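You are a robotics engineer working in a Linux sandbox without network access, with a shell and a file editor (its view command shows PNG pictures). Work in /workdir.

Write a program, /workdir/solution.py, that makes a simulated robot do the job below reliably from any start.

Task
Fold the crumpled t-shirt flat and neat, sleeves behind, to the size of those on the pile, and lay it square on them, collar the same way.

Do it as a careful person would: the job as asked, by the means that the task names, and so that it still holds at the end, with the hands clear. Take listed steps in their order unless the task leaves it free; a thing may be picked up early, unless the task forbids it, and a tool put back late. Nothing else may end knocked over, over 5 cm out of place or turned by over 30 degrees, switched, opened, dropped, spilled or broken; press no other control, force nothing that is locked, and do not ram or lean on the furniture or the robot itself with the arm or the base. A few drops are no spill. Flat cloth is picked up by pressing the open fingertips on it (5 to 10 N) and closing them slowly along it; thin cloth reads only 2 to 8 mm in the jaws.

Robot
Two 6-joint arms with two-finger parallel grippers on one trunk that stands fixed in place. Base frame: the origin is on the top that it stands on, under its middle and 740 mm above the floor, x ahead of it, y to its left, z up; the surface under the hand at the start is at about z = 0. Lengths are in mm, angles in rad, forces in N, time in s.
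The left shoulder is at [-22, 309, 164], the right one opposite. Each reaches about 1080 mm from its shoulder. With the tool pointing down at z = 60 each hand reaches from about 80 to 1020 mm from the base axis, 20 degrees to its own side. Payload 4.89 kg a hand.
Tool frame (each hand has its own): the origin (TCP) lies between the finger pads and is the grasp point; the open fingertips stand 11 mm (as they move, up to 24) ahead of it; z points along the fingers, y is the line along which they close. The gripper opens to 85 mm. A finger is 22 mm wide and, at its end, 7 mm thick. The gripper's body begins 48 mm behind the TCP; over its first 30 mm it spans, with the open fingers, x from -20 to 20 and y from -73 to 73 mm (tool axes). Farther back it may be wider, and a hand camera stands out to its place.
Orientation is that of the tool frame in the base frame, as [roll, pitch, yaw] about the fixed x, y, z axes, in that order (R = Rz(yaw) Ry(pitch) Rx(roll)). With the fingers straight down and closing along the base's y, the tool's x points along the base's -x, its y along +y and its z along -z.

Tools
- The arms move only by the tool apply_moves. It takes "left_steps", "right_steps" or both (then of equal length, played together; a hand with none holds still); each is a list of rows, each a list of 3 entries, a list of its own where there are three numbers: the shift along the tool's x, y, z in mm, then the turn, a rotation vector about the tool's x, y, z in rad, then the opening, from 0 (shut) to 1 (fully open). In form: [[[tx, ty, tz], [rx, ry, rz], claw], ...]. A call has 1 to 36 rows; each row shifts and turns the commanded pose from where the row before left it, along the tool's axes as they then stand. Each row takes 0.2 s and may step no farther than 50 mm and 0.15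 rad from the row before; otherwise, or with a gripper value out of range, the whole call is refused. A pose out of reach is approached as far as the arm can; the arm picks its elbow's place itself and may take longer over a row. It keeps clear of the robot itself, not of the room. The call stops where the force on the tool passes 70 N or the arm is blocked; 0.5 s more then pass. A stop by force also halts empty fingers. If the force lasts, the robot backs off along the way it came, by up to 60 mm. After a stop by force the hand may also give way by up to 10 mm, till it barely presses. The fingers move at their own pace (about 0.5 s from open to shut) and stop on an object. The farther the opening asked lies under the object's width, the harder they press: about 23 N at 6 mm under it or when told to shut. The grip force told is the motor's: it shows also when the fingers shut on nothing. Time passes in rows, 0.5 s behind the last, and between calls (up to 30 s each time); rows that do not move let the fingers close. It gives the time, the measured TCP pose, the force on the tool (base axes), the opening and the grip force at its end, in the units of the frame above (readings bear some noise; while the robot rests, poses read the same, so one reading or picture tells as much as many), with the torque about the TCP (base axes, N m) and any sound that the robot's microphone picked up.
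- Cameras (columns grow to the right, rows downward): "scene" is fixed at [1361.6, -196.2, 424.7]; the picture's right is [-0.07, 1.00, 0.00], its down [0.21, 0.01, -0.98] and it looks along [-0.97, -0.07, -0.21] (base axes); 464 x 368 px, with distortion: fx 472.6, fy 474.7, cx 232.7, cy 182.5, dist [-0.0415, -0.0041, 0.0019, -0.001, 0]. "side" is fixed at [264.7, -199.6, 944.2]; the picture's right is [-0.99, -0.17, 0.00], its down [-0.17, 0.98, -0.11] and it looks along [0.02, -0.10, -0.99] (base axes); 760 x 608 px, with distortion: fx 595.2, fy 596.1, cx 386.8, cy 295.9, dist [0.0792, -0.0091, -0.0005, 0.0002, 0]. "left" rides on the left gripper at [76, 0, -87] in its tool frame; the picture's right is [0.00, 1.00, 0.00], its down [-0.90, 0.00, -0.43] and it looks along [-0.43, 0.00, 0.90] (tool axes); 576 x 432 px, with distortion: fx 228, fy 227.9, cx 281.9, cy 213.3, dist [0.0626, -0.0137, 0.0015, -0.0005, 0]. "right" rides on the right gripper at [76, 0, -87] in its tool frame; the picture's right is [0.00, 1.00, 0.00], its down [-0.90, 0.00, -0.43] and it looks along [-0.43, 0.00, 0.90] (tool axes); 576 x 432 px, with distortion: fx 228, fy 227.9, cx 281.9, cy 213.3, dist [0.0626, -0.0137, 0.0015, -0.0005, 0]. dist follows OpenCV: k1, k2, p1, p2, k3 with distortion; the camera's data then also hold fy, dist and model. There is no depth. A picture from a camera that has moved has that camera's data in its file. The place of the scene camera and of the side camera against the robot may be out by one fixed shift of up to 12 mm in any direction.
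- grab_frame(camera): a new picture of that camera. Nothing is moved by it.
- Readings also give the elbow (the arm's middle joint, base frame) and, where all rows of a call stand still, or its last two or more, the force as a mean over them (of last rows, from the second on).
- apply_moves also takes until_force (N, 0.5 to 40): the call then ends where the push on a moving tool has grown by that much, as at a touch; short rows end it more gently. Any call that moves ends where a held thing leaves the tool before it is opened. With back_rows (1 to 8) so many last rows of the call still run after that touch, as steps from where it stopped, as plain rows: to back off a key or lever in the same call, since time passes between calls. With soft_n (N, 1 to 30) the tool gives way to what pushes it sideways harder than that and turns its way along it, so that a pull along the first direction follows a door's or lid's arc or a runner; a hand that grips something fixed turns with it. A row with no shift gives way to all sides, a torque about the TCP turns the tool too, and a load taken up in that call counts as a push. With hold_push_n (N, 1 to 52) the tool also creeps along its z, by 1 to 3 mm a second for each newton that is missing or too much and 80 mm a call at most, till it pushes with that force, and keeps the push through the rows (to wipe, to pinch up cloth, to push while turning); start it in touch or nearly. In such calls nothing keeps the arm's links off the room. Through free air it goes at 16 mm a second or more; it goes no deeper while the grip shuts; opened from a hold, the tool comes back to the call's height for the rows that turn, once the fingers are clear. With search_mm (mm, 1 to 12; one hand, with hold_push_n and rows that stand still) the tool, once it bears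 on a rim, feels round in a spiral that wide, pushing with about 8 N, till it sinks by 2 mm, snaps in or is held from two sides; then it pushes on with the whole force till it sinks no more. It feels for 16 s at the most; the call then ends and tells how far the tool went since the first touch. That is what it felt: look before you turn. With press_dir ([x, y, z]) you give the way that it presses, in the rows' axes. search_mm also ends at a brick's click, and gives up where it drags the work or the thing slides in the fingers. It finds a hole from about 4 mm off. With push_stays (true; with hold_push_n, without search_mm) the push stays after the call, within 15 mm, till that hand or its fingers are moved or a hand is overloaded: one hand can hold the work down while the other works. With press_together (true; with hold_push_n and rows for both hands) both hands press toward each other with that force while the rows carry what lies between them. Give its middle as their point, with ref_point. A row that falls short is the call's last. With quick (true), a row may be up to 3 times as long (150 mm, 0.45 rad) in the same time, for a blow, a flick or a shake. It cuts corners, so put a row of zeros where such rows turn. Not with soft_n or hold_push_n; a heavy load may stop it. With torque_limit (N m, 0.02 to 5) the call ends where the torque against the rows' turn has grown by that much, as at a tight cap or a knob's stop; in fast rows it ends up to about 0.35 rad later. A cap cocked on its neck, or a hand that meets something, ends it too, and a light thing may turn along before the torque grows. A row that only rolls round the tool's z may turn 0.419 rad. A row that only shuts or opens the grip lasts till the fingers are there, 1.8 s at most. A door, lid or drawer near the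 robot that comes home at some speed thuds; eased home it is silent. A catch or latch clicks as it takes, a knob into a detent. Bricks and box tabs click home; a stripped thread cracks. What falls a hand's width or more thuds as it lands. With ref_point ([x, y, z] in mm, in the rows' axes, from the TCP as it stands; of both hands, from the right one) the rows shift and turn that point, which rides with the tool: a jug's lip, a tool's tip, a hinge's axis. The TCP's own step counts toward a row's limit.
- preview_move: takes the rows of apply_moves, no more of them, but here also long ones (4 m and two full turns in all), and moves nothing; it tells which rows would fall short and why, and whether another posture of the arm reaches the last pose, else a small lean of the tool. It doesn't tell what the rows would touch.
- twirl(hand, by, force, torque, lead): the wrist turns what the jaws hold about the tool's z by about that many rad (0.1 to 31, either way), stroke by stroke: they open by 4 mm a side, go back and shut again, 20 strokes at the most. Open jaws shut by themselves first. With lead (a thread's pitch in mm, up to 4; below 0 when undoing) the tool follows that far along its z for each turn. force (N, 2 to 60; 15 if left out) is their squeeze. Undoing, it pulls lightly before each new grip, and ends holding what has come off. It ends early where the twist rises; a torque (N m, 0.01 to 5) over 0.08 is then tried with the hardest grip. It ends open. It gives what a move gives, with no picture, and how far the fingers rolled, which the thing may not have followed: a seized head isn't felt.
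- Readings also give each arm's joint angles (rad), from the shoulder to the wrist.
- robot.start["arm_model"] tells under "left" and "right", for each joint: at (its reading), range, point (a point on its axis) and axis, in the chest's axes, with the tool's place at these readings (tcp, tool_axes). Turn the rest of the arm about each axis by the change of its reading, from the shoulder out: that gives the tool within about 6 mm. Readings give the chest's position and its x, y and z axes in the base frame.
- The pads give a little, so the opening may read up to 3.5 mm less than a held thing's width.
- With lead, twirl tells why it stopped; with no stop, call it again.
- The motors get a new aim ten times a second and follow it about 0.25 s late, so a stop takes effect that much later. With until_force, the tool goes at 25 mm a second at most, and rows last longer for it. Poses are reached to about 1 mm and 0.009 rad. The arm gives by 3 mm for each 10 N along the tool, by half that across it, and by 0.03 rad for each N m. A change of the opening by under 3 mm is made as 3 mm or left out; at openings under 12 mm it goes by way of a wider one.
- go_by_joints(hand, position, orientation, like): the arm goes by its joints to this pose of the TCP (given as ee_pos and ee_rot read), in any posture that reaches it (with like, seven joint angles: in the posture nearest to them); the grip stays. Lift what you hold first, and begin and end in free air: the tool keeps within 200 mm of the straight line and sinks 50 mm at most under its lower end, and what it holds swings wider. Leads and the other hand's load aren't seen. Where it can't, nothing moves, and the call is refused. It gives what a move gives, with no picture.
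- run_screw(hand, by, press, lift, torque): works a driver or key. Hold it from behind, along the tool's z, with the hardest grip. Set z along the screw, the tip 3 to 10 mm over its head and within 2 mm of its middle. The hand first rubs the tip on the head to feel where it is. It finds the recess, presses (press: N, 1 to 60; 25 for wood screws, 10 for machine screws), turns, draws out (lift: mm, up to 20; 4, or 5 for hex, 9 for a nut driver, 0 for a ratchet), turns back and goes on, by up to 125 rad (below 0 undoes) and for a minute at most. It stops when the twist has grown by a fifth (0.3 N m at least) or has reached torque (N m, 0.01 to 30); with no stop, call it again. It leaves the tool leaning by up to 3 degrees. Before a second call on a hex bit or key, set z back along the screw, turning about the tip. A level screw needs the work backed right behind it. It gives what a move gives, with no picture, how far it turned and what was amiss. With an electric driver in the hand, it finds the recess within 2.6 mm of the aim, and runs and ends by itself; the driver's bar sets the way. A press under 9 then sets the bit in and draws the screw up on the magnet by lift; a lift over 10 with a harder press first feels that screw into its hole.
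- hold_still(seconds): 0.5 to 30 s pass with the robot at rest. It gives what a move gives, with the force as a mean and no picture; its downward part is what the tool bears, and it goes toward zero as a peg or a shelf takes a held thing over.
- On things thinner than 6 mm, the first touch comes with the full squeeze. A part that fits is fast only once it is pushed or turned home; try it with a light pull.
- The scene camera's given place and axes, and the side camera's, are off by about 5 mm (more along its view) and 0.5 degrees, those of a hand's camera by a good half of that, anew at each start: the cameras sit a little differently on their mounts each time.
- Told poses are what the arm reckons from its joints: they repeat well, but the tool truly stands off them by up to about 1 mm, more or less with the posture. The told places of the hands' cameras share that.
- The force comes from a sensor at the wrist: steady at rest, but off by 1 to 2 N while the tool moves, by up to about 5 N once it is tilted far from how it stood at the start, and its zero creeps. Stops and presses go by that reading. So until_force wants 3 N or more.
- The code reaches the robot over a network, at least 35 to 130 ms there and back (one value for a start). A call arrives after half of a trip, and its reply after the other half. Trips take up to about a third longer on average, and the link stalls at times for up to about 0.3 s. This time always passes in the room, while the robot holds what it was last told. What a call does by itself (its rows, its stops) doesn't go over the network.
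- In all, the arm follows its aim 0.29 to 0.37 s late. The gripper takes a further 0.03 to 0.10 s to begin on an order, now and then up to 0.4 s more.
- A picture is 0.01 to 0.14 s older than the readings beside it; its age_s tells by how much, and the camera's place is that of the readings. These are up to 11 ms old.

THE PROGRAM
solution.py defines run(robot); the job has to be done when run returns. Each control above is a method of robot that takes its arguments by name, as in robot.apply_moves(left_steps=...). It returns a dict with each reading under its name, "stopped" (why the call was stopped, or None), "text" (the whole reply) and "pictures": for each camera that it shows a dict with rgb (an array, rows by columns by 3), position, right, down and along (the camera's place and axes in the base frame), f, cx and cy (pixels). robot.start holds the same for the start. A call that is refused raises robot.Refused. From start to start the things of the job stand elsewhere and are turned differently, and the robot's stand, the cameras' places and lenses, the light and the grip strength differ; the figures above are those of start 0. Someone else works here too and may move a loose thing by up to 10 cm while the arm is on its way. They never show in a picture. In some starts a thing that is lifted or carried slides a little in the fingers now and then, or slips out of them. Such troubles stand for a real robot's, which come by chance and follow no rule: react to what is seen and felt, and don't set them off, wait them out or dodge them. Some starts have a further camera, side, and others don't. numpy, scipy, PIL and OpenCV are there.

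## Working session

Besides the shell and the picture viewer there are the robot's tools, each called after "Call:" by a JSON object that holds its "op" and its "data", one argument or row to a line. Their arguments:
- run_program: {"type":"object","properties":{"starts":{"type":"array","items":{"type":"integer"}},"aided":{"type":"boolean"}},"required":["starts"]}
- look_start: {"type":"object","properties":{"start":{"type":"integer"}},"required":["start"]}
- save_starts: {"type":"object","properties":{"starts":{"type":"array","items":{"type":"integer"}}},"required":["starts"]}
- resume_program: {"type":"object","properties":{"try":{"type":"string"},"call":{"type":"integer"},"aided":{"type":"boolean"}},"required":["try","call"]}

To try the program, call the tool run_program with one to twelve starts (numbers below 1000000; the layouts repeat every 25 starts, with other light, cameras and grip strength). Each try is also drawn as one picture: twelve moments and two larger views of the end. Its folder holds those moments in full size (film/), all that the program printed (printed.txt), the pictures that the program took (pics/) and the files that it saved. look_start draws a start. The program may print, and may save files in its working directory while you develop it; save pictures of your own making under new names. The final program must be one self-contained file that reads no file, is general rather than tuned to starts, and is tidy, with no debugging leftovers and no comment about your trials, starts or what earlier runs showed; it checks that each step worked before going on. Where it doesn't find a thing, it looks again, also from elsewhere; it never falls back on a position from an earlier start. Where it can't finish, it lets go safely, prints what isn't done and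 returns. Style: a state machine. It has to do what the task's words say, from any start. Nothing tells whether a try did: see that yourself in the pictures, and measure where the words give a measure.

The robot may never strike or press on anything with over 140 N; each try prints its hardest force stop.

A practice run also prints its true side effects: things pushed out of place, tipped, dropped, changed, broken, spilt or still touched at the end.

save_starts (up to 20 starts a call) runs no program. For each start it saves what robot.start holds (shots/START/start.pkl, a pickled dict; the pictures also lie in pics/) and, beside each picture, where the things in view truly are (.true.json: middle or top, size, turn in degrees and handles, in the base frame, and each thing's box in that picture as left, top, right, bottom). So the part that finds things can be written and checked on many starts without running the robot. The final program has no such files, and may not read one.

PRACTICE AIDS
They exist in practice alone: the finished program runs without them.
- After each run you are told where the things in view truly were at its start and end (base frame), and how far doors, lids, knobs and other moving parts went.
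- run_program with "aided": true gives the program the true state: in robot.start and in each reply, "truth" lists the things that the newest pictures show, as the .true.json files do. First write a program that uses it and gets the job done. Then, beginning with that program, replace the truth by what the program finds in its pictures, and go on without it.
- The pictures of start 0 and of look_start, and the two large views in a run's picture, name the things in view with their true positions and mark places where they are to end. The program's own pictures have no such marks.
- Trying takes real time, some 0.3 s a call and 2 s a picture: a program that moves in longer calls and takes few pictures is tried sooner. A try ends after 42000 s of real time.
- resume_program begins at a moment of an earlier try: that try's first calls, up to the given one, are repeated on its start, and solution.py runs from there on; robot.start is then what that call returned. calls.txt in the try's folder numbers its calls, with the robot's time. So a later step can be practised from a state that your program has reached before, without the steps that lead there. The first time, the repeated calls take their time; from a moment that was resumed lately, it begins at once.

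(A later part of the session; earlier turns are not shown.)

```bash
cd /workdir; cat src/job.py
```

```text
# ---------------------------------------------------------------- the job

class GiveUp(Exception):
    """The job cannot be finished."""


class Job:
    """A state machine: each state does one step, checks it and returns the next state."""
    LOOKOUT = {"left": (300, -80, 560), "right": (330, -580, 560)}
    ASIDE = {"left": (420, 230, 420), "right": (380, -640, 330)}
    OPENING, PRESS, TWO_LAYERS = 0.42, 7.0, 2.55
    NEAR_LINE, SKEW, TAPER = 174.0, 0.15, 14.0
    GRIP_IN, GRIP_DOWN = 15.0, 21.0
    LOOP, DRAG_HEIGHT, TRAIL = 35.0, 445.0, 340.0
    MOST_STEPS = 45

    def __init__(self, robot):
        self.rig = Rig(robot)
        self.left, self.right = self.rig["left"], self.rig["right"]
        self.edge = self.pile_patch = self.pile = self.pile_top = None
        self.sight = self.lay = self.held = self.tip = self.grips = self.span = None
        self.flap_on_top = False

    def run(self, state=None):
        state = state or self.find_pile
        for _ in range(self.MOST_STEPS):
            try:
                state = state()
            except Stopped:
                state = self.recover
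            if state is None:
                return
        raise GiveUp("it took too many attempts")

    # ---- looking

    def go(self, places, yaw=0.0):
        """Lifts empty hands and takes them to places, one after the other where they would meet."""
        paths = {}
        for hand, place in places.items():
            arm = self.rig[hand]
            here = arm.pose[:3]
            clear = np.r_[here[:2] + 0.3 * (np.array(place[:2]) - here[:2]), max(here[2], 200)]
            paths[hand] = [arm.at(np.r_[here[:2], max(here[2], 85)], prefer=arm.pose[4:]), arm.at(clear), arm.at(place, yaw)]
            if here[2] > 180:
                paths[hand] = paths[hand][2:]
        plans = [paths]
        for hand in paths if len(paths) == 2 else ():
            arm, first = self.rig[hand], paths[hand][:1] if len(paths[hand]) > 1 else []
            outward = arm.at([max(arm.pose[0], 380), arm.pose[1] + 90 * arm.side, max(arm.pose[2], 260)])
            plans.append({**paths, hand: first + [outward, paths[hand][-1]]})
            plans.append({**paths, hand: (first or [arm.pose]) * 3 + paths[hand]})
        self.rig.move(self.roomiest(plans), pace=95)

    def roomiest(self, plans):
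        rooms = []
        for plan in plans:
            rooms.append(self.rig.room(plan))
            if rooms[-1] > 35:
                break
        return plans[int(np.argmax(rooms))]

    def views(self, places):
        self.go(places)
        return [self.rig.picture(hand) for hand in places]

    def folded_patches(self, plan):
        """The blue patches that look like a folded shirt, the squarest first."""
        found = []
        for patch in patches(plan.blue & (plan.xy[..., 0] < self.edge + 25), 60000):
            sides = cv2.minAreaRect(rim(patch))[1]
            found.append((patch.sum() / (sides[0] * sides[1]), max(sides) / min(sides), patch))
        return [patch for fill, aspect, patch in sorted(found, key=lambda f: -f[0]) if fill > 0.86 and aspect < 1.7]

    def see_shirt(self, views, z=4.0):
        plan = Plan(views, z)
        was = plan.xy[self.pile_patch > 0].mean(0)
        for patch in self.folded_patches(plan):
            if dist(plan.xy[patch > 0].mean(0), was) < 150 and abs(patch.sum() / self.pile_patch.sum() - 1) < 0.12:
                self.pile_patch = patch
        known = (plan.seen & (plan.xy[..., 0] < self.edge - 3) & (cv2.dilate(self.pile_patch, disc(6)) == 0)).astype(np.uint8)
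        found = patches(plan.blue & known, 3000)
        return Sight(plan, found[0], known) if found else None

    def measure_pile(self):
        """Feels for the pile's height and takes its outline from above."""
        middle = Plan([]).xy[self.pile_patch > 0].mean(0)
        if self.pile_top is None:
            spot = middle + [40, -30]
            self.go({"left": [*spot, 130]})
            try:
                self.rig.move({"left": [self.left.at([*spot, 100]), self.left.at([*spot, 20])]}, pace=[48, 10], until_force=3.0)
            except Stopped:
                pass
            self.pile_top = self.left.position[2] - 11
        plan = Plan(self.views({"left": [middle[0] + 20, middle[1] - 20, 530]}), 0.4 * self.pile_top)
        found = [patch for patch in self.folded_patches(plan) if dist(plan.xy[patch > 0].mean(0), middle) < 150]
        if not found:
            return False
        self.pile = Packet(Sight(plan, found[0], plan.seen.astype(np.uint8)))
        return True

    # ---- handling

    def pinch_pose(self, hand, place, yaw, z=30.0):
        return self.rig[hand].at([*place, z], yaw, along=direction(yaw))

    def pinch(self, poses, least=TWO_LAYERS):
        """Presses the open fingertips on the cloth and shuts them along it, again where they catch too little."""
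        hands, opening = list(poses), self.OPENING
        self.rig.move({hand: [pose + [0, 0, lift, 0, 0, 0] for lift in (130, 24, 0)] for hand, pose in poses.items()},
                      pace=[95, 55, 12], opening=opening)
        for attempt in range(3):
            if attempt:
                opening += 0.06
                paths = {}
                for hand in hands:
                    pose = self.rig[hand].pose
                    deeper = np.r_[self.sight.inward(pose[:2], self.sight.depth(pose[:2])[0] + 6)[0], pose[2:]]
                    paths[hand] = [place + [0, 0, lift, 0, 0, 0] for place, lift in ((pose, 1), (pose, 2), (pose, 25), (deeper, 25), (deeper, 3))]
                self.rig.move(paths, pace=25, opening=opening)
            self.rig.fingers(hands, opening * np.minimum(np.arange(8, -1, -1) / 5, 1), hold_push_n=self.PRESS + attempt)
            hands = [hand for hand in hands if self.rig[hand].width < least]
            if not hands:
                break
        return all(self.rig[hand].holding for hand in poses)

    def let_go(self, hands=HANDS):
        self.rig.fingers(hands, [self.OPENING])

    def carry(self, lefts, rights, pace, yaw=-QUARTER):
        self.rig.move({arm.name: [arm.at(place, yaw, along=(1, 0)) for place in places]
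                       for arm, places in ((self.left, lefts), (self.right, rights))}, pace=pace)

    def tension(self):
        return float((self.right.force - self.left.force)[:2] @ unit((self.left.pose - self.right.pose)[:2])) / 2

    def stretch(self, most):
        """Draws the hands apart until the cloth between them is taut."""
        for _ in range(7):
            tension, span = self.tension(), dist(self.left.pose, self.right.pose)
            if 3.3 < tension < 11 or (tension < 11 and span > most - 5):
                return
            step = np.array([0, -18 if tension >= 11 else min(24 if tension < 2.3 else 13, (most - span) / 2), 0])
            self.carry([self.left.pose[:3] + step], [self.right.pose[:3] - step], 48)

    # ---- states

    def find_pile(self):
        for places in (self.LOOKOUT, {"left": (380, 200, 560), "right": (330, -760, 560)}):
            plan = Plan(self.views(places), 0.0)
            self.edge = plan.front_edge()
            found = self.folded_patches(plan)
            if found:
                self.pile_patch = found[0]
                break
        else:
            raise GiveUp("the pile was not found")
        if plan.xy[self.pile_patch > 0].mean(0)[1] < 100 or self.edge > 640:
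            raise GiveUp("the pile or the table's free edge lies where both hands cannot work")
        if not self.measure_pile():
            return self.find_pile
        return self.survey

    def survey(self):
        """Looks at the shirt and decides what to do with it."""
        held, self.held = self.held, None
        flap_on_top, self.flap_on_top = self.flap_on_top, False
        self.sight = self.see_shirt(self.views(self.LOOKOUT), 4.0 if held else 20.0)
        if self.sight is None:
            self.sight = self.see_shirt(self.views({"left": (200, 0, 560), "right": (250, -780, 560)}), 20.0)
        if self.sight is None:
            raise GiveUp("the shirt is not on the table")
        self.lay = Lay(self.sight, *held) if held else None
        if self.lay and self.lay.misfit < 0.5:
            if flap_on_top and self.near_side_is_folded():
                return self.fold_far_side
            self.grips = self.side_grips()
            if self.grips:
                return self.take_side
        self.tip = self.best_tip()
        return self.draw_out

    def near_side_is_folded(self):
        lay = self.lay
        return (lay.lies_lengthwise() and not lay.face_up()
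                and all(abs(lay.crease_at(v) - self.pile.width / 2) < most for v, most in ((50, 20), (640, 48))))

    def side_poses(self, top, hem):
        """The poses that pinch a shoulder and the hem across the shirt's length, if the arms can take them together."""
        line = wrap(heading(top.place - hem.place) - QUARTER)
        if max(top.place[0], hem.place[0]) > self.edge - 22 or top.place[1] < -400 or dist(top.place, hem.place) < 300 or abs(line) > 1.6:
            return None
        poses = {hand: self.pinch_pose(hand, grip.place, np.clip(wrap(self.lay.downward(grip.half) + QUARTER), -1.5, 1.5) - QUARTER)
                 for hand, grip in zip(HANDS, (top, hem))}
        if any(np.linalg.norm(pose[4:]) > 0.65 or not self.rig[hand].can_roll(pose) for hand, pose in poses.items()):
            return None
        return poses if clearance(self.left.limbs(poses["left"]), self.right.limbs(poses["right"])) > 35 else None

    def side_grips(self):
        """The best pinches on one shoulder and on the hem's corner below it."""
        fold, corner, pairs = self.pile.width / 2 + 5, np.array([Outline.HALF, Outline.LENGTH]), []
        for side in (1, -1):
            tops = [(u, Outline.top(u) + 21) for u in (fold, fold - 30, 175, 205, 250, 300)]
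            hems = [(u, Outline.LENGTH - 20) for u in (216, 200, 180, fold)] + [(216, v) for v in (600, 560, 520)]
            tops, hems = ([grip for grip in (self.lay.grip(np.array([side * u, v])) for u, v in points) if grip] for points in (tops, hems))
            for grip in self.lay.end_grips():
                if dist(grip.point, corner * [side, 1]) < 75:
                    hems.append(grip)
                elif side * grip.point[0] > 100 and grip.point[1] < Outline.top(grip.point[0]) + 50:
                    tops.append(grip)
            for top in tops:
                for hem in hems:
                    inset = corner - np.abs(hem.point)
                    off = abs(abs(top.point[0]) - fold) + inset[1] + inset[0] * (0.3 if top.half == hem.half else 1.5)
                    pairs.append((top.cost + hem.cost + 0.6 * off, top, hem))
        for _, top, hem in sorted(pairs, key=lambda pair: pair[0]):
            if self.side_poses(top, hem):
                return top, hem
        return None

    def best_tip(self):
        """Where to draw the shirt out by: a corner of its hem if one shows, else what sticks out most."""
        sight, places = self.sight, []
        if self.lay and self.lay.misfit < 0.62:
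            grips = [self.lay.grip(np.array([u, Outline.LENGTH - 12])) for u in (12 - Outline.HALF, Outline.HALF - 12)]
            places = [grip.place for grip in sorted(filter(None, grips), key=lambda grip: grip.cost)]
        origin = self.lay.crease.origin if self.lay else sight.middle
        reach = self.lay.crease.local(sight.rim)[:, 1] if self.lay else np.linalg.norm(sight.rim - origin, axis=1)
        for place in places + list(sight.rim[np.argsort(-reach)][::12]):
            place, inward = sight.inward(place, 19 if self.lay else 26)
            pose = self.tip_pose("right", place, inward)
            if place[0] < self.edge - 15 and place[1] < 160 and np.linalg.norm(pose[4:]) < 0.45 and dist(place, (0, 0)) > 170:
                return pose
        raise GiveUp("the shirt lies out of reach")

    def tip_pose(self, hand, place, inward):
        pose = self.pinch_pose(hand, place, wrap(inward + 1.0, math.pi) - 1.0)
        return pose if self.rig[hand].can_roll(pose) else self.pinch_pose(hand, place, pose[3] + math.pi * -np.sign(pose[3]))

    def draw_out(self):
        """Hangs the shirt from the right hand and lays it down as a rope: its tail is the part farthest from the grip."""
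        self.go({"left": self.ASIDE["left"], "right": [*self.tip[:2], 300]}, self.tip[3] / 2)
        if not self.pinch({"right": self.tip}, 2.0):
            self.let_go()
            return self.survey
        return self.lay_rope

    def lay_rope(self):
        right = self.right
        rise = np.r_[(right.pose[:2] + [400, -80]) / 2, max(right.pose[2], 380)]
        self.rig.move({"left": [self.left.at(self.ASIDE["left"])],
                       "right": [right.at(rise), right.at([410, -70, 860], -QUARTER)]}, pace=80)
        self.rig.move({"right": [right.at([405, -130, 760]), right.at([400, -760, 130])]}, pace=60)
        return self.take_tail

    def take_tail(self):
        self.sight = sight = self.see_shirt(self.views({"left": self.LOOKOUT["left"]}), 10.0)
        if sight is None:
            self.let_go()
            return self.survey
        tail = sight.rim[np.argmax(np.linalg.norm(sight.rim - self.right.pose[:2], axis=1))]
        place, inward = sight.inward(tail, 17)
        place[0] = min(place[0], self.edge - 18)
        if place[1] < -390:
            self.let_go()
            self.tip = self.tip_pose("right", place, inward)
            return self.draw_out
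        if not self.pinch({"left": self.tip_pose("left", place, inward)}, 2.0):
            self.let_go(["left"])
            self.go({"left": self.ASIDE["left"]})
            return self.lay_rope
        self.span = (min(dist(place, self.right.pose) + 70, 660), 800)
        self.grips = None
        return self.spread

    def take_side(self):
        top, hem = self.grips
        if not self.pinch(self.side_poses(top, hem)):
            self.let_go()
            self.held = self.lay.crease.world(self.lay.held), self.lay.points
            return self.survey
        length, apart = dist(top.point, hem.point), dist(top.place, hem.place)
        self.span = (apart + 12, apart + 30) if abs(length - apart) < 25 else (length - 5, length + 58)
        sleeve_falls_on_top = (top.half == 0) == (top.point[0] > 0)
        untwisted = top.half == hem.half or abs(hem.point[0]) > Outline.HALF - 40
        self.flap_on_top = (sleeve_falls_on_top and untwisted and abs(abs(top.point[0]) - self.pile.width / 2) < 15
                            and hem.point[1] > Outline.LENGTH - 65)
        return self.spread

    def spread(self):
        """Hangs the shirt from both hands beyond the table's edge, and drags it back over the edge to lie flat."""
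        span, most = self.span
        beyond = self.edge + 85
        middle = -300 if self.grips is None else -330
        rise = [np.r_[arm.pose[:2] + 0.25 * (np.array([beyond, middle + way * span / 2]) - arm.pose[:2]), 260]
                for arm, way in ((self.left, 1), (self.right, -1))]
        self.rig.move({arm.name: [arm.at(place, 0.75 * arm.pose[3] - 0.25 * QUARTER),
                                  arm.at([beyond - 30, middle + way * span / 2, 570], -QUARTER, along=(1, 0))]
                       for arm, place, way in zip((self.left, self.right), rise, (1, -1))}, pace=75)
        if most > span:
            self.stretch(most)
        span = dist(self.left.pose, self.right.pose)
        points = self.grips and np.abs([grip.point for grip in self.grips])
        flap = points[1, 0] - self.pile.width / 2 if self.flap_on_top else 0.0
        line = Frame((self.NEAR_LINE, -420), direction(QUARTER + (self.SKEW if self.flap_on_top else 0)))
        top = min(max(span - 675, -85), self.pile_side() - 100) + 420
        hem = top + 5 - math.sqrt(span ** 2 - flap ** 2)
        ends = line.world([(top, 0), (hem, -flap)])
        self.carry(*[[[beyond, ends[0, 1] + 45 - back, 490], [beyond - 20, ends[0, 1] + 45 - back, 70], [*end, 37]]
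                     for end, back in zip(ends, (0, span))], [70, 70, 52])
        inward = self.TAPER if flap > 30 else 0.0
        if inward:
            self.turn_over({"right": line.world([top + 8 - math.sqrt(span ** 2 - (flap + 2 * inward) ** 2), flap + 2 * inward])[0]})
        if self.flap_on_top:
            points[1, 0] -= flap + inward
        self.let_go()
        self.held = line.world([(top, 0), (hem, inward)]), points
        return self.survey

    def turn_over(self, ends):
        """Carries held edges in an arc to these places, the fingers ending turned toward the new fold."""
        paths = {}
        for hand, end in ends.items():
            arm = self.rig[hand]
            back = arm.pose[:2] - end
            paths[hand] = [arm.at([*(end + back * (1 + math.cos(t)) / 2), 38 + 0.42 * np.linalg.norm(back) * math.sin(t)],
                                  prefer=unit(back) * 0.45 * t / math.pi) for t in np.linspace(0, math.pi, 6)[1:]]
        self.rig.move(paths, pace=35)

    def fold_far_side(self):
        """The shirt lies on its face with the near side folded in: turns the far side and its sleeve over."""
        lay, side, crease = self.lay, self.lay.far_side(), self.lay.crease
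        for u in range(300, 230, -7):
            sleeve = lay.locate(np.array([side * u, Outline.top(u) + 26]))[0]
            if sleeve[0] < self.edge - 18:
                break
        for u in range(220, 175, -7):
            corner = lay.locate(np.array([side * u, Outline.LENGTH - 22]))[0]
            if corner[0] < self.edge - 18:
                break
        places = dict(zip(HANDS, (sleeve, corner)))
        if not self.pinch({hand: self.pinch_pose(hand, place, heading(-crease.along)) for hand, place in places.items()}):
            self.let_go()
            self.held, self.flap_on_top = (crease.world(lay.held), lay.points), True
            return self.survey
        self.turn_over({arm.name: crease.world(crease.local(arm.pose[:2]) * [1, -1] + [apart, 2 * width + 22])[0] for arm, apart, width
                        in ((self.left, 6, self.pile.width), (self.right, -8, self.pile.width - 1.5 * self.TAPER))})
        self.let_go()
        return self.take_shoulders

    def take_shoulders(self):
        """Checks the long strip that the shirt now is, and pinches its two shoulders."""
        self.sight = self.see_shirt(self.views(self.LOOKOUT), 8.0)
        self.strip = strip = Packet(self.sight, collar=self.lay.crease.along)
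        if not self.strip_is_neat():
            self.held = self.lay.crease.world(self.lay.held), self.lay.points
            return self.survey
        self.measure_pile()
        self.go(self.LOOKOUT)
        spots = [strip.shoulder(way, self.GRIP_IN) + [self.GRIP_DOWN, 0] for way in (1, -1)]
        near, far = strip.frame.world(spots)
        self.shoulders = Frame((near + far) / 2, (near - far)[::-1] * [-1, 1])
        self.half_span, self.below_collar = dist(near, far) / 2, float(np.mean(spots, axis=0)[0])
        if not self.pinch(dict(zip(HANDS, self.pair(self.shoulders, 0, 30)))):
            self.let_go()
            return self.take_shoulders
        return self.stack

    def strip_is_neat(self):
        strip = self.strip
        return abs(strip.width - self.pile.width + self.TAPER) < 25 and strip.bulge < 25 and abs(strip.length - Outline.LENGTH) < 35

    def pile_side(self):
        return self.pile.frame.world([(a, self.pile.width / 2) for a in (0, self.pile.length)])[:, 1].min()

    def pair(self, frame, a, z, half_span):
        """Poses for both hands on a line across some axes, which point the way that the held cloth trails."""
        along = wrap(heading(frame.along) + QUARTER) - QUARTER
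        return [arm.at([*frame.world([a, way * half_span])[0], z], along - way * QUARTER)
                for arm, way in ((self.left, 1), (self.right, -1))]

    def sweep(self, pairs, pace, **options):
        self.rig.move(dict(zip(HANDS, zip(*pairs))), pace=pace, **options)

    def see_packet(self, middle, collar):
        self.sight = self.see_shirt(self.views({"left": [middle[0] + 20, middle[1] + 30, 530], "right": [450, middle[1] - 360, 330]})[:1], 12.0)
        self.packet = Packet(self.sight, collar)

    def pressing_poses(self, frame, z):
        """Open hands on the packet's middle line: the left one near the fold, the right one over the hem."""
        along = wrap(heading(frame.along) - 0.8) + 0.8
        return [arm.at([*frame.world([a, 0])[0], z], along + roll)
                for arm, a, roll in ((self.left, self.packet.length - 45, -math.pi), (self.right, 2 * self.packet.length - self.BOTH_HALVES + 35, 0))]

    BOTH_HALVES = 643.0

    def turn_packet(self):
        """Presses on the packet and slides it round on the table, till it lies beside the pile as the pile lies."""
        packet, half = self.packet, self.packet.length / 2
        middle, along = packet.frame.world([half, 0])[0], heading(packet.frame.along)
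        goal = self.pile.frame.world([self.pile.length / 2, self.pile.width + 75])[0]
        turn = wrap(heading(self.pile.frame.along) - along)
        frames = [Frame(middle + (goal - middle) * t ** 3 - half * direction(along + turn * t), direction(along + turn * t))
                  for t in np.linspace(0, 1, 16)]
        self.sweep([self.pressing_poses(frames[0], z) for z in (170, 55, 33)], [95, 55, 15], opening=1.0)
        self.sweep([self.pressing_poses(frame, 33) for frame in frames[:1] * 4 + frames], 45, hold_push_n=4.0)
        self.see_packet(goal, -self.pile.frame.along)
        return self.take_edge

    EDGE_IN, EDGE_BEYOND = 25.0, 22.0

    def edge_poses(self, frame, z, outward=0.0):
        along = heading(frame.along)
        return [arm.at([*frame.world(spot - [0, outward])[0], z], along + roll, along=frame.across)
                for arm, spot, roll in zip((self.left, self.right), self.edge_spots, (0, math.pi))]

    def take_edge(self):
        """Pinches all the layers of the packet's side that faces the pile: over the hem and at the fold."""
        packet = self.packet
        self.edge_spots = np.array([(a, packet.side(a, -1) + self.EDGE_IN) for a in (2 * packet.length - self.BOTH_HALVES + 22, packet.length - 30)])
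        if not self.pinch(dict(zip(HANDS, self.edge_poses(packet.frame, 36))), 6.5):
            self.let_go()
            return self.take_edge
        return self.stack

    def stack(self):
        """Lifts that side over the pile's edge and drags the packet on."""
        packet, pile, top = self.packet, self.pile, self.pile_top
        end = Frame(pile.frame.world([(pile.length - packet.length) / 2, 0])[0], pile.frame.along)
        self.sweep([self.edge_poses(packet.frame, top + 75, 5), self.edge_poses(end, top + 105, -250), self.edge_poses(end, top + 100, -110)], [20, 30, 30])
        self.hanging()
        self.sweep([self.edge_poses(end, top + 60, -self.EDGE_BEYOND - 15), self.edge_poses(end, top + 42, -self.EDGE_BEYOND)], [25, 15])
        self.hanging()
        self.let_go()
        return self.inspect

    def hanging(self):
        pass

    def inspect(self):
        middle = self.pile.frame.world([self.pile.length / 2, 0])[0]
        self.go({"left": [middle[0] + 20, middle[1] - 20, 530], "right": [470, -150, 330]})
        self.rig.picture("left")
        return None

    def recover(self):
        """After a slip or a stop: whatever is still held goes back on the table."""
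        self.held, self.flap_on_top = None, False
        holders = [arm for arm in (self.left, self.right) if arm.holding]
        if len(holders) == 2:
            self.let_go(["left"])
        elif len(holders) == 0:
            self.let_go()
            return self.survey
        else:
            self.let_go([hand for hand in HANDS if not self.rig[hand].holding])
        if self.right.holding:
            self.go({"left": self.ASIDE["left"]})
            return self.lay_rope
        self.go({"right": self.ASIDE["right"]})
        left = self.left
        self.rig.move({"left": [left.at([*left.pose[:2], max(left.pose[2], 420)]), left.at([400, -20, 780]), left.at([380, -330, 130])]}, pace=60)
        self.let_go()
        return self.survey
```

```bash
cd /workdir; cat src/dev.py src/e9.py src/e5.py; cat tools/mock2.py tools/z.py tools/vs.py tools/show.py; cat tools/mock.py; grep -n "def fold_across" -A45 src/job_T.py
```

```text
import pickle, time
class Enough(Exception): pass
class DevRobot:
    def __init__(s,robot):
        s.limit=1e9; s.r=robot; s.start=dict(robot.start); s.start.setdefault('chest position',[0,0,164]); s.start.setdefault('arm_model',{h:{'point':[[60,y,0]]} for h,y in zip(HANDS,(420,-420))}); s.Refused=robot.Refused; s.t0=time.time(); s.f=open('log.txt','w'); s.n=0; s.last=dict(robot.start); s.tag=''; s.calls=0
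    def log(s,*a): print(*a,file=s.f,flush=True)
    def shirt(s):
        t=[t for t in (s.last.get('truth') or []) if 'neck' in t]
        return t[0] if t else None
    def apply_moves(s,**kw):
        if s.last.get('time',0)>s.limit: raise Enough()
        rep=s.r.apply_moves(**kw); s.calls+=1
        s.last.update({k:v for k,v in rep.items() if k!='truth'})
        n=max(len(v) for k,v in kw.items() if k.endswith('steps'))
        f=lambda v:'['+' '.join('%.0f'%x for x in v)+']'
        g=lambda v:'['+' '.join('%.1f'%x for x in v)+']'
        s.log(f"#{s.calls} [{time.time()-s.t0:5.0f}] t={rep['time']} {s.tag} n={n} {'push' if 'hold_push_n' in kw else ''}",*[f"{h[0].upper()}{f(rep[h+'_ee_pos'])} w{rep[h+'_width']} F{g(rep[h+'_contact_force'])}" for h in HANDS], 'STOP '+rep['stopped'][:90] if rep['stopped'] else '')
        known=('time','left_','right_','chest','left joints','right joints','stops so far','stopped in','hardest press')
        extra=[l for l in rep['text'].split('\n') if l and not l.startswith(known)]
        if extra: s.log('     text:',' | '.join(extra)[:500])
        return rep
    def grab_frame(s,camera):
        rep=s.r.grab_frame(camera=camera); s.calls+=1
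        if rep.get('truth'): s.last['truth']=rep['truth']
        s.n+=1
        p=dict(rep['pictures'][camera]); p['state']={k:v for k,v in s.last.items() if k not in('pictures','text')}; p['camera']=camera
        p['png']=cv2.imencode('.png',np.asarray(p.pop('rgb')))[1]
        pickle.dump(p,open(f'p{s.n:03d}_{s.tag}_{camera}.pkl','wb'))
        t=s.shirt()
        s.log(f"#{s.calls} pic {s.n} {camera} {s.tag}",([[round(x) for x in c] for c in t['own_corners']+[t['neck']]],t['lies_open']) if t and rep.get('truth') else '')
        return rep
    def __getattr__(s,name):
        def call(**kw):
            s.calls+=1
            return getattr(s.r,name)(**kw)
        return call

def dev_top(plan,marks=(),label='',box=(0,620,-900,480),scale=1.0):
    im=np.clip(plan.colour*[215,208,190],0,255).astype('u1')
    i0,i1=[int((x-plan.LOW[0])/2) for x in box[:2]]; j0,j1=[int((y-plan.LOW[1])/2) for y in box[2:]]
    im=im[i0:i1,j0:j1][::-1,::-1,::-1].copy()
    def px(p): return (int(((box[3]-p[1])/2-0.5)*scale),int(((box[1]-p[0])/2-0.5)*scale))
    for x in range(-300,1000,100):
        for y in range(-1100,800,100): cv2.circle(im,px((x,y)),1,(0,0,255),-1)
    for m in marks:
        if isinstance(m[0],str):
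            cv2.circle(im,px(m[1]),3,m[2],1); cv2.putText(im,m[0],(px(m[1])[0]+4,px(m[1])[1]-3),0,0.4,m[2],1)
        else: cv2.polylines(im,[np.array([px(q) for q in m[0]])],True,m[1],1)
    cv2.putText(im,label,(4,14),0,0.45,(255,0,255),1)
    return im

STATES=('find_pile','survey','draw_out','lay_rope','take_tail','take_side','spread','fold_far_side','take_shoulders','fold_across','take_fold','turn_packet','take_edge','stack','inspect','recover','tuck_in','restack','adjust')
def instrument(job,r,limit=1e9):
    count=[0]
    def wrapped(name,f):
        def g():
            r.tag=name
            if r.last.get('time',0)>limit and name in('draw_out','take_side'): raise Enough()
            r.log('--',name,'at call',r.calls); sight=job.sight
            nxt=f()
            if name in('survey','take_shoulders','take_tail','inspect','fold_across','turn_packet') and job.sight is not None and job.sight is not sight:
                count[0]+=1; mk=[]; lab=f"{count[0]} t={r.last.get('time')} {name}>{getattr(nxt,'tag',None)}"
                t=r.shirt()
                if t: mk+=[(n,c,(0,255,255)) for n,c in zip(['HR','HL','SL','SR','N'],t['own_corners']+[t['neck']])]
                lay=job.lay
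                if name=='survey' and lay:
                    O=FLAT.corners; O=np.concatenate([np.linspace(a,b,20) for a,b in zip(O,np.roll(O,-1,0))])
                    mk.append(([lay.place(p) for p in O],(0,255,0)))
                    lab+=f' mis {lay.misfit:.2f} lw {lay.lies_lengthwise()} up {lay.face_up()} cr {lay.crease_at(50):.0f} {lay.crease_at(640):.0f}'
                    r.log('   halves',lay.halves.round(2).tolist())
                if getattr(nxt,'tag','')=='take_side': mk+=[(f'{q.point[0]:.0f},{q.point[1]:.0f}',q.place,(255,255,255)) for q in job.grips]
                if getattr(nxt,'tag','')=='draw_out': mk.append(('tip',job.tip,(255,255,255)))
                if name in('take_shoulders','fold_across','turn_packet'):
                    s=job.strip if name=='take_shoulders' else job.packet; lab+=f' w {s.width:.0f} l {s.length:.0f} bulge {s.bulge:.0f} mis {s.misfit:.1f} at {s.frame.world([s.length/2,0]).round()} {math.degrees(heading(s.frame.along)):.1f}'
                    mk.append((s.frame.world(Outline(s.width,s.length).corners[:,::-1]),(0,255,0)))
                if job.pile: mk.append((job.pile.frame.world(Outline(job.pile.width,job.pile.length).corners[:,::-1]),(0,128,255)))
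                r.log('  ',lab); cv2.imwrite(f'v{count[0]:02d}.jpg',dev_top(job.sight.plan,mk,lab))
            if name in('find_pile','take_shoulders') and job.pile:
                p=job.pile; r.log('   pile',p.frame.world([p.length/2,0]).round(),round(math.degrees(heading(p.frame.along)),1),round(p.width),round(p.length),'top',job.pile_top,'edge',job.edge)
            return nxt
        g.tag=name
        return g
    for name in STATES:
        if hasattr(job,name): setattr(job,name,wrapped(name,getattr(job,name)))
LAY={(309,-197):0,(304,-154):1,(289,-202):2,(281,-151):3,(270,-202):4,(284,-181):5,(298,-200):6,(241,-172):7,(286,-156):8,(326,-277):9,(274,-186):10,(296,-235):11,(338,-174):12,(284,-185):13,(244,-181):14,(261,-191):15,(275,-183):16,(286,-202):17,(322,-139):18,(305,-229):19,(340,-270):20,(293,-207):21,(346,-225):22,(314,-205):23,(260,-186):24}
def layout(r):
    c=r.shirt()['centre']; return LAY[min(LAY,key=lambda k:dist(k,c))]

def dev_setup(job,y=292):
    job.edge=550.; job.pile_top=38.
    p=Packet.__new__(Packet); p.frame=Frame((163,y),(1,0)); p.width,p.length=279.,363.; job.pile=p
    plan=Plan([]); job.pile_patch=cv2.fillPoly(np.zeros(plan.seen.shape,np.uint8),[plan.pixels(p.frame.world(Outline(310,410).corners[:,::-1]-[20,0]))],1)

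def run(robot):
    r=DevRobot(robot); r.log(time.ctime()); r.limit=175
    job=Job(r); dev_setup(job,298); rig=job.rig
    for a in rig.arm.values(): a.opening=0.42
    job.sight=job.see_shirt([rig.picture('left')],12.0); job.packet=p=Packet(job.sight,np.array([0,-1.]))
    r.log('packet',p.width,p.length,p.frame.origin,p.frame.along)
    def hanging():
        for c in ('right','left','scene'): r.grab_frame(camera=c)
    job.hanging=hanging
    def inspect():
        x,y=job.pile.frame.world([job.pile.length/2,0])[0]
        job.go({"left": [x+20,y-20,530], "right": [420,-120,250]})
        for c in ('left','scene'): r.grab_frame(camera=c)
        t=r.shirt(); r.log('FINAL',t)
    job.inspect=inspect
    job.recover=lambda: None
    instrument(job,r)
    try: job.run(job.turn_packet)
    except (Enough,GiveUp) as e: r.log('END',repr(e))
    except Exception:
        import traceback; r.log(traceback.format_exc()); print('crash')
    r.log(time.ctime())

def run(robot):
    r=DevRobot(robot); r.log(time.ctime()); r.limit=215
    job=Job(r); k=layout(r)
    job.TAPER=(14.,24.,6.)[k%3]; r.log('layout',k,'taper',job.TAPER)
    def hanging():
        for c in ('right','scene'): r.grab_frame(camera=c)
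    job.hanging=hanging
    def inspect():
        x,y=job.pile.frame.world([job.pile.length/2,0])[0]
        job.go({"left": [x+20,y-20,530], "right": [420,-120,250]})
        r.hold_still(seconds=1.5)
        for c in ('left','right','scene'): r.grab_frame(camera=c)
        t=r.shirt(); r.log('FINAL',t)
    job.inspect=inspect
    job.strip_is_neat=lambda: job.strip.width<340
    instrument(job,r,limit=140)
    try: job.run()
    except (Enough,GiveUp) as e: r.log('END',repr(e))
    except Exception:
        import traceback; r.log(traceback.format_exc()); print('crash')
    r.log(time.ctime())
import sys; sys.path.insert(0,'/workdir/tools')
from mock import *
spec=importlib.util.spec_from_file_location('solution','/workdir/solution.py'); m=importlib.util.module_from_spec(spec); spec.loader.exec_module(m)
os.system('rm -rf /tmp/mock; mkdir -p /tmp/mock'); os.chdir('/tmp/mock')
r=Mock(12,m); r.dev=type('D',(),{'tag':''})
for h,p in (('left',(300,-80,560)),('right',(330,-580,560))):
    r.p[h]=np.array(p,float); r.R[h]=np.diag([-1.,1,-1]); r.q[h]=r.K[h].ik(r.p[h],r.R[h])[0]; r.w[h]=36
r.start.update({k:v for k,v in r.rep().items() if k!='pictures'})
u=np.where(abs(G[:,0])>140,np.sign(G[:,0])*280-G[:,0],G[:,0]); r.P=np.array([248,0])+np.outer(G[:,1],[.09,-.996])+np.outer(u,[.996,.09])
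ap=r.apply_moves
def ap2(**kw):
    rep=ap(**kw)
    for h in r.K:
        if h+'_steps' in kw and kw[h+'_steps'][-1][2]==0: rep[h+'_width']=3.3
    return rep
r.apply_moves=ap2; r.cloth=lambda:None
init=m.DevRobot.__init__
def new(self,robot): init(self,robot); robot.dev=self
m.DevRobot.__init__=new
m.run(r); print(open('log.txt').read())
import sys; sys.path.insert(0,'tools')
from lib import *
m=module(('core','see','job','dev')); d=pickle.load(open('shots/0/start.pkl','rb'))
def V(f):
    p=loadp(f); st={**d,**p['state']}; v=m.View(p,p['camera'],{h:m.Arm(h,st) for h in m.HANDS}); v.state=st; return v
def G(run,*ns): return [V(glob.glob(f'runs/{run}/p{n:03d}*')[0]) for n in ns]
def crop(f,box,scale):
    im=loadp(glob.glob(f)[0])['rgb'][box[1]:box[3],box[0]:box[2],::-1]; return cv2.resize(im,None,fx=scale,fy=scale,interpolation=cv2.INTER_CUBIC)
import sys,glob,cv2,numpy as np
sys.path.insert(0,'/workdir/tools')
from sheet import sheet
run=sys.argv[1]; first=int(sys.argv[2]); cols=int(sys.argv[3]); rows=[]
for n in sys.argv[4:]:
    fs=sorted(glob.glob(f'/workdir/runs/{run}_start{n}/v*.jpg'))[first-1:first-1+cols]
    ims=[cv2.imread(f) for f in fs]
    ims=[np.vstack([im[:20,0:470],im[20:290,170:640]]) for im in ims]
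    for im in ims: cv2.putText(im,n,(3,285),0,0.6,(0,0,255),2)
    ims+=[np.zeros((290,470,3),'u1')]*(cols-len(ims)); rows.append(np.hstack(ims))
cv2.imwrite('/workdir/view/a.png',np.vstack(rows))
import sys,glob,pickle,cv2,numpy as np
sys.path.insert(0,'/workdir/tools')
from sheet import sheet
def load(f):
    if f.endswith('.pkl'):
        p=pickle.load(open(f,'rb')); return (cv2.imdecode(p['png'],1) if 'png' in p else p['rgb'])[:,:,::-1].copy()
    return cv2.imread(f)
if __name__=='__main__':
    cols=int(sys.argv[1]); w=int(sys.argv[2]); ims=[]
    for f in sys.argv[3:]:
        im=load(f); im=cv2.resize(im,(w,int(im.shape[0]*w/im.shape[1])),interpolation=cv2.INTER_AREA if im.shape[1]>w else cv2.INTER_CUBIC)
        t=f.split('/'); cv2.putText(im,(t[1] if len(t)>2 else '')+' '+t[-1][:-4],(3,14),0,0.45,(0,0,255),1); ims.append(im)
    cv2.imwrite('/workdir/view/a.png',sheet(ims,cols,w))
"""Stand-in for the robot: kinematics, clearances and a paper-like cloth."""
import sys,pickle,json,os,numpy as np,importlib.util,cv2,math
sys.path.insert(0,'/workdir/tools')
from kin import Kin
from scipy.spatial.transform import Rotation as Rot
from scipy.spatial import cKDTree
SIDE=np.array([(0,17),(45,12),(78,0),(93,18),(206,68),(365,185),(277,307),(236,283),(236,660)],float)
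POLY=np.r_[SIDE,SIDE[:0:-1]*[-1,1]]
G=np.stack(np.meshgrid(np.arange(-366,367,3.),np.arange(0,661,3.)),-1).reshape(-1,2)
G=G[[cv2.pointPolygonTest(POLY.astype('f4'),tuple(map(float,p)),False)>=0 for p in G]]
def nrm(v): return v/np.linalg.norm(v)
class Mock:
    class Refused(Exception): pass
    def __init__(s,n,m):
        d=pickle.load(open(f'/workdir/shots/{n}/start.pkl','rb')); s.start=d; s.m=m; s.rng=np.random.default_rng(n)
        d['truth']=json.load(open(f'/workdir/shots/{n}/pics/000_side.true.json'))['things']
        s.K={h:Kin(d['arm_model'][h],np.array(d['chest position'])) for h in('left','right')}
        s.q={h:s.K[h].at.copy() for h in s.K}; s.p={h:np.array(d[h+'_ee_pos']) for h in s.K}; s.R={h:Rot.from_euler('xyz',d[h+'_ee_rot']).as_matrix() for h in s.K}
        s.w={h:85. for h in s.K}; s.t=0; s.arms={h:m.Arm(h,d) for h in s.K}
        t=[t for t in d['truth'] if 'neck' in t][0]
        s.P=np.array(t['centre'][:2])+(G-[0,330])*[.5,.55]; s.hold={}; s.top={}; s.w0={}; s.face=0; s.pile=np.array([161,244 if n%25 in(9,20) else 294.]); s.f={h:np.zeros(3) for h in s.K}
    def rep(s,stopped=None):
        r={'stopped':stopped,'text':'','time':round(s.t,1),'pictures':{}}
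        for h in s.K:
            r[h+'_ee_pos']=s.p[h].round(1).tolist(); r[h+'_ee_rot']=Rot.from_matrix(s.R[h]).as_euler('xyz').tolist()
            q=s.q[h]; r[h+'_joint angles']=[q[0],q[1],0,*q[2:]]; r[h+'_contact_force']=s.f[h].tolist(); r[h+'_width']=s.w[h]
        return r
    def cloth(s):
        hs=list(s.hold)
        if len(hs)==1 and s.top[hs[0]]>700:
            h=hs[0]; d=np.linalg.norm(G-G[s.hold[h]],axis=1); e=G[d.argmax()]-G[s.hold[h]]; c=(G-G[s.hold[h]])@nrm(e[::-1]*[1,-1])
            s.P=s.p[h][:2]+np.c_[c*0.25,d-170]; s.face=0
        if len(hs)==2:
            a,b=G[s.hold['left']],G[s.hold['right']]; A,B=s.p['left'][:2],s.p['right'][:2]
            T=max(0,np.linalg.norm(A-B)-np.linalg.norm(a-b)+20)*0.15; u=np.r_[nrm(A-B),0]; s.f={'left':-T*u,'right':T*u}
            e=nrm(a-b); E=nrm(A-B); c=(G-b)@(e[::-1]*[1,-1])
            tag=s.dev.tag; U=np.where(abs(G[:,0])>140,np.sign(G[:,0])*280-G[:,0],G[:,0]); n=E[::-1]*[1,-1]
            if tag in('stack','restack'):
                s.P=(A+B)/2+np.outer(np.where(G[:,1]<363,G[:,1],np.maximum(726-G[:,1],100))-61,n)+np.outer(U,E); s.face=1
            elif tag=='spread' and min(s.top.values())>400:
                if s.w0.get('laid'):
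                    mid=(s.w0['B']+B)/2; e2=nrm(A-mid); n2=e2[::-1]*[1,-1]; d=(s.w0['P']-(A-26*n2))@n2; s.P=s.w0['P']-2*np.outer(np.minimum(d,0),n2)
                else:
                    s.P=(A+B)/2+np.outer((G-(a+b)/2)@e,E)+np.outer(abs(c)-26,n); s.face=-np.sign(a[0])
                    if s.p['left'][2]<60: s.w0={'laid':1,'B':B.copy(),'P':s.P.copy()}
            elif tag=='fold_far_side' and min(s.top.values())>45:
                g=nrm(np.array([s.P[G[:,0]==0][0]-s.P[G[:,0]==0][-1]])[0]); n=g[::-1]*[1,-1]
                mid=(s.at+B)/2@n-11; d=s.P0@n-mid; s.P=s.P0-2*np.outer(np.maximum(d,0),n)
        else: s.f={h:np.zeros(3) for h in s.K}; s.w0={}
    def apply_moves(s,**kw):
        k=3 if kw.get('quick') else 1
        ns=[len(kw[h+'_steps']) for h in s.K if h+'_steps' in kw]; assert len(set(ns))==1 and 1<=ns[0]<=36
        s.t+=0.2*ns[0]+0.8+(1 if 'hold_push_n' in kw else 0)
        bad={h:[] for h in s.K}; near=(999,); pole=(999,); back=(999,); stopped=None
        for i in range(ns[0]):
            for h in s.K:
                if h+'_steps' not in kw: continue
                d,rv,o=kw[h+'_steps'][i]
                assert np.linalg.norm(d)<=50*k+1e-6 and np.linalg.norm(rv)<=0.15*k and 0<=o<=1,(d,rv,o)
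                s.p[h]=s.p[h]+s.R[h]@d; s.R[h]=s.R[h]@Rot.from_rotvec(rv).as_matrix()
                if o>0: s.hold.pop(h,None)
                elif 'hold_push_n' in kw:
                    dd=np.linalg.norm(s.P-s.p[h][:2],axis=1)
                    if dd.min()<10:
                        c=np.flatnonzero(dd<dd.min()+2.5); s.hold[h]=c[np.argmin(abs(G[c,0]))]; s.top[h]=0; s.at=s.p['right'][:2].copy(); s.P0=s.P.copy()
                s.w[h]=round(o*85,1) if o>0 else 3.0*(h in s.hold)
                if h in s.hold: s.top[h]=max(s.top[h],s.p[h][2])
                s.q[h],e=s.K[h].ik(s.p[h],s.R[h],s.q[h])
                W=s.p[h]-242*s.R[h][:,2]; rr=np.linalg.norm((W-s.K[h].pt[0])[:2])
                if e>2 or rr<np.interp(s.p[h][2],[300,600],[258,170]) or abs(np.sin(s.q[h][4]))<0.25: bad[h].append((s.p[h].round().tolist(),round(e),round(rr),s.q[h].round(2).tolist()))
                if 'until_force' in kw and s.p[h][2]<59: stopped='touch'
            r=s.rep()
            for a in s.arms.values(): a.read(r)
            L={h:a.limbs() for h,a in s.arms.items()}
            near=min(near,(round(s.m.clearance(L['left'],L['right'])),i,s.p['left'].round().tolist(),s.p['right'].round().tolist()))
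            for h in L: pole=min(pole,(round(s.m.clearance(L[h],[(np.array([0,0,0.]),np.array([0,0,60.]),45),(np.array([-60,0,105.]),np.array([45,0,105.]),33),(np.array([0,0,100.]),np.array([-120,0,800.]),18)])),h,s.p[h].round().tolist()))
            for h in L: back=min(back,(round(min(min(a[0],b[0])-r for a,b,r in L[h])),h,s.p[h].round().tolist()))
            if stopped: break
        s.cloth(); s.n=getattr(s,'n',0)+1
        for h in s.K:
            if bad[h]: print('  REACH',round(s.t),s.dev.tag,h,len(bad[h]),bad[h][0],bad[h][-1])
        if near[0]<40: print('  ARMS',round(s.t),s.dev.tag,near)
        if back[0]<-238: print('  BACK',round(s.t),s.dev.tag,back)
        if pole[0]<25: print('  POLE',round(s.t),s.dev.tag,pole)
        return s.rep(stopped)
    def grab_frame(s,camera):
        p=dict(s.start['pictures'][camera])
        if camera in s.K:
            R=s.R[camera]; p['position']=s.p[camera]+R@[76,0,-87]; p['right']=R@[0,1,0]; p['down']=R@[-.903,0,-.43]; p['along']=R@[-.43,0,.903]; p['dist']=np.zeros(5)
            v,u=np.mgrid[:432,:576]; ray=((u-p['cx'])/p['f'])[...,None]*p['right']+((v-p['cy'])/p.get('fy',p['f']))[...,None]*p['down']+p['along']
            def px(P): return np.round((np.asarray(P)[...,::-1]+[1200,400])/2).astype('i4')
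            tex=np.full((700,1100,3),(205,198,178),'u1'); m=np.zeros((700,1100),'u1'); q=np.clip(px(s.P),0,[1099,699]); m[q[:,1],q[:,0]]=1
            tex[cv2.morphologyEx(m,cv2.MORPH_CLOSE,np.ones((4,4),'u1'))>0]=(58,92,145)
            if s.face>0:
                q=np.clip(px(s.P[(abs(abs(G[:,0])-70)<45)&(abs(G[:,1]-200)<12)]),0,[1099,699]); m[:]=0; m[q[:,1],q[:,0]]=1; tex[cv2.dilate(m,np.ones((2,2),'u1'))>0]=(200,200,200)
            tex[475:]=(120,125,128)
            pl=np.zeros((700,1100),'u1'); cv2.fillPoly(pl,[px(s.pile+s.m.Outline(290,384).corners[:,::-1]-[12,0])],1)
            def hit(z):
                P=p['position']-ray*((p['position'][2]-z)/np.minimum(ray[...,2:],-1e-3)); return ((P[...,1]+1200)/2).astype('f4'),((P[...,0]+400)/2).astype('f4')
            p['rgb']=cv2.remap(tex,*hit(4),1,borderValue=(120,125,128)); p['rgb'][cv2.remap(pl,*hit(29),0)>0]=(58,92,145)
        r=s.rep(); r['pictures']={camera:p}
        t=dict([t for t in s.start['truth'] if 'neck' in t][0]); at=lambda u,v:[*s.P[np.linalg.norm(G-[u,v],axis=1).argmin()],5]
        t['own_corners']=[at(-230,655),at(230,655),at(360,185),at(-360,185)]; t['neck']=at(0,18); r['truth']=[t]; return r
    def preview_move(s,**kw): return {'text':'every row is in reach'}
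    def hold_still(s,seconds): s.t+=seconds; return s.rep()
if __name__=='__main__':
    spec=importlib.util.spec_from_file_location('solution','/workdir/solution.py'); m=importlib.util.module_from_spec(spec); spec.loader.exec_module(m)
    for n in sys.argv[1:]:
        os.system(f'rm -rf /tmp/mock{n}; mkdir -p /tmp/mock{n}'); os.chdir(f'/tmp/mock{n}')
        r=Mock(int(n),m); r.dev=type('D',(),{'tag':''})
        if hasattr(m,'DevRobot'):
            init=getattr(m,'_init',m.DevRobot.__init__); m._init=init
            def new(self,robot): init(self,robot); robot.dev=self
            m.DevRobot.__init__=new
        m.run(r); print('start',n,'sim time',round(r.t))
385:    def fold_across(self):
386-        """Draws the strip to the middle of the table, its hem trailing, and lays the upper half back over the lower."""
387-        turn = Frame((self.edge - 160, self.pile_side() - 15), (0, -1))
388-        first = self.pair(self.strip.frame, self.shoulder - 25, 130)
389-        self.half_span += 4
390-        self.sweep([first, self.pair(Frame(turn.origin + [25, 0], turn.along), 110, 400), self.pair(turn, 0, 445), self.pair(turn, 0, 345)], [35, 48, 30, 35])
391-        self.sight = self.see_shirt([self.rig.picture(hand) for hand in HANDS], 6.0)
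392-        hem = self.sight.end(turn)
393-        axis = Frame(hem, hem - turn.origin)
394-        end = 2 * self.pile.length - (Outline.LENGTH - self.LOOP) - self.shoulder - 8
395-        radius = self.pile.length - self.shoulder
396-        self.sweep([self.pair(axis, end - radius + r * math.sin(t), 37 + r * math.cos(t), [(0, 0), (0, 0.2 * t)])
397-                    for t, r in ((t, radius * (1 - 0.08 * math.sin(2 * t))) for t in np.linspace(0, QUARTER, 7)[1:])], 40)
398-        self.hanging()
399-        self.let_go()
400-        self.hem = axis
401-        return self.take_fold
402-
403-    def take_fold(self):
404-        """Checks the packet that the shirt now is, and pinches the two ends of its fold."""
405-        middle = self.hem.world([-130, 0])[0]
406-        self.go({"left": [*middle, 450], "right": [450, middle[1] - 330, 330]})
407-        self.measure_pile()
408-        self.sight = self.see_shirt(self.views({"left": [middle[0] + 20, middle[1] + 70, 530]}), 12.0)
409-        self.packet = packet = Packet(self.sight, collar=self.hem.along)
410-        self.fold = Frame(packet.frame.world([packet.length, 0])[0], -packet.frame.along)
411-        self.half_span, self.rolls = packet.width / 2 - self.FOLD_SIDE, (QUARTER, 3 * QUARTER)
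412-        a, b = self.fold.local(self.sight.rim).T
413-        ends = [np.median(a[(a < 60) & (np.abs(b - way * (self.half_span - 10)) < 12)]) for way in (1, -1)]
414-        poses = [self.pair(self.fold, end + self.FOLD_IN, 36)[k] for k, end in enumerate(ends)]
415-        if not self.pinch(dict(zip(HANDS, poses))):
416-            self.let_go()
417-            return self.take_fold
418-        return self.stack
419-
420-    def stack(self):
421-        """Hangs the packet by its fold over the pile's collar end and lays it down, the fold last."""
422-        length, top = self.pile.length, self.pile_top
423-        pile = Frame(self.pile.frame.world([length, 0])[0], -self.pile.frame.along)
424-        hang = top + length + 25
425-        first = self.pair(self.fold, -10, 130 + self.left.pose[2] - 30)
426-        between = Frame((self.fold.origin + pile.world([length / 2, 0])[0]) / 2, self.fold.along + 0.6 * pile.along)
427-        self.half_span += 3
428-        self.sweep([first, self.pair(between, 0, hang + 45), self.pair(pile, length - 100, hang + 45, [(-0.8, 0.1), (-0.8, 0)]),
429-                    self.pair(pile, length - 25, hang + 30, [(-1.0, 0.25), (-1.0, 0)])], [30, 48, 40, 20])
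430-        self.hanging()
```

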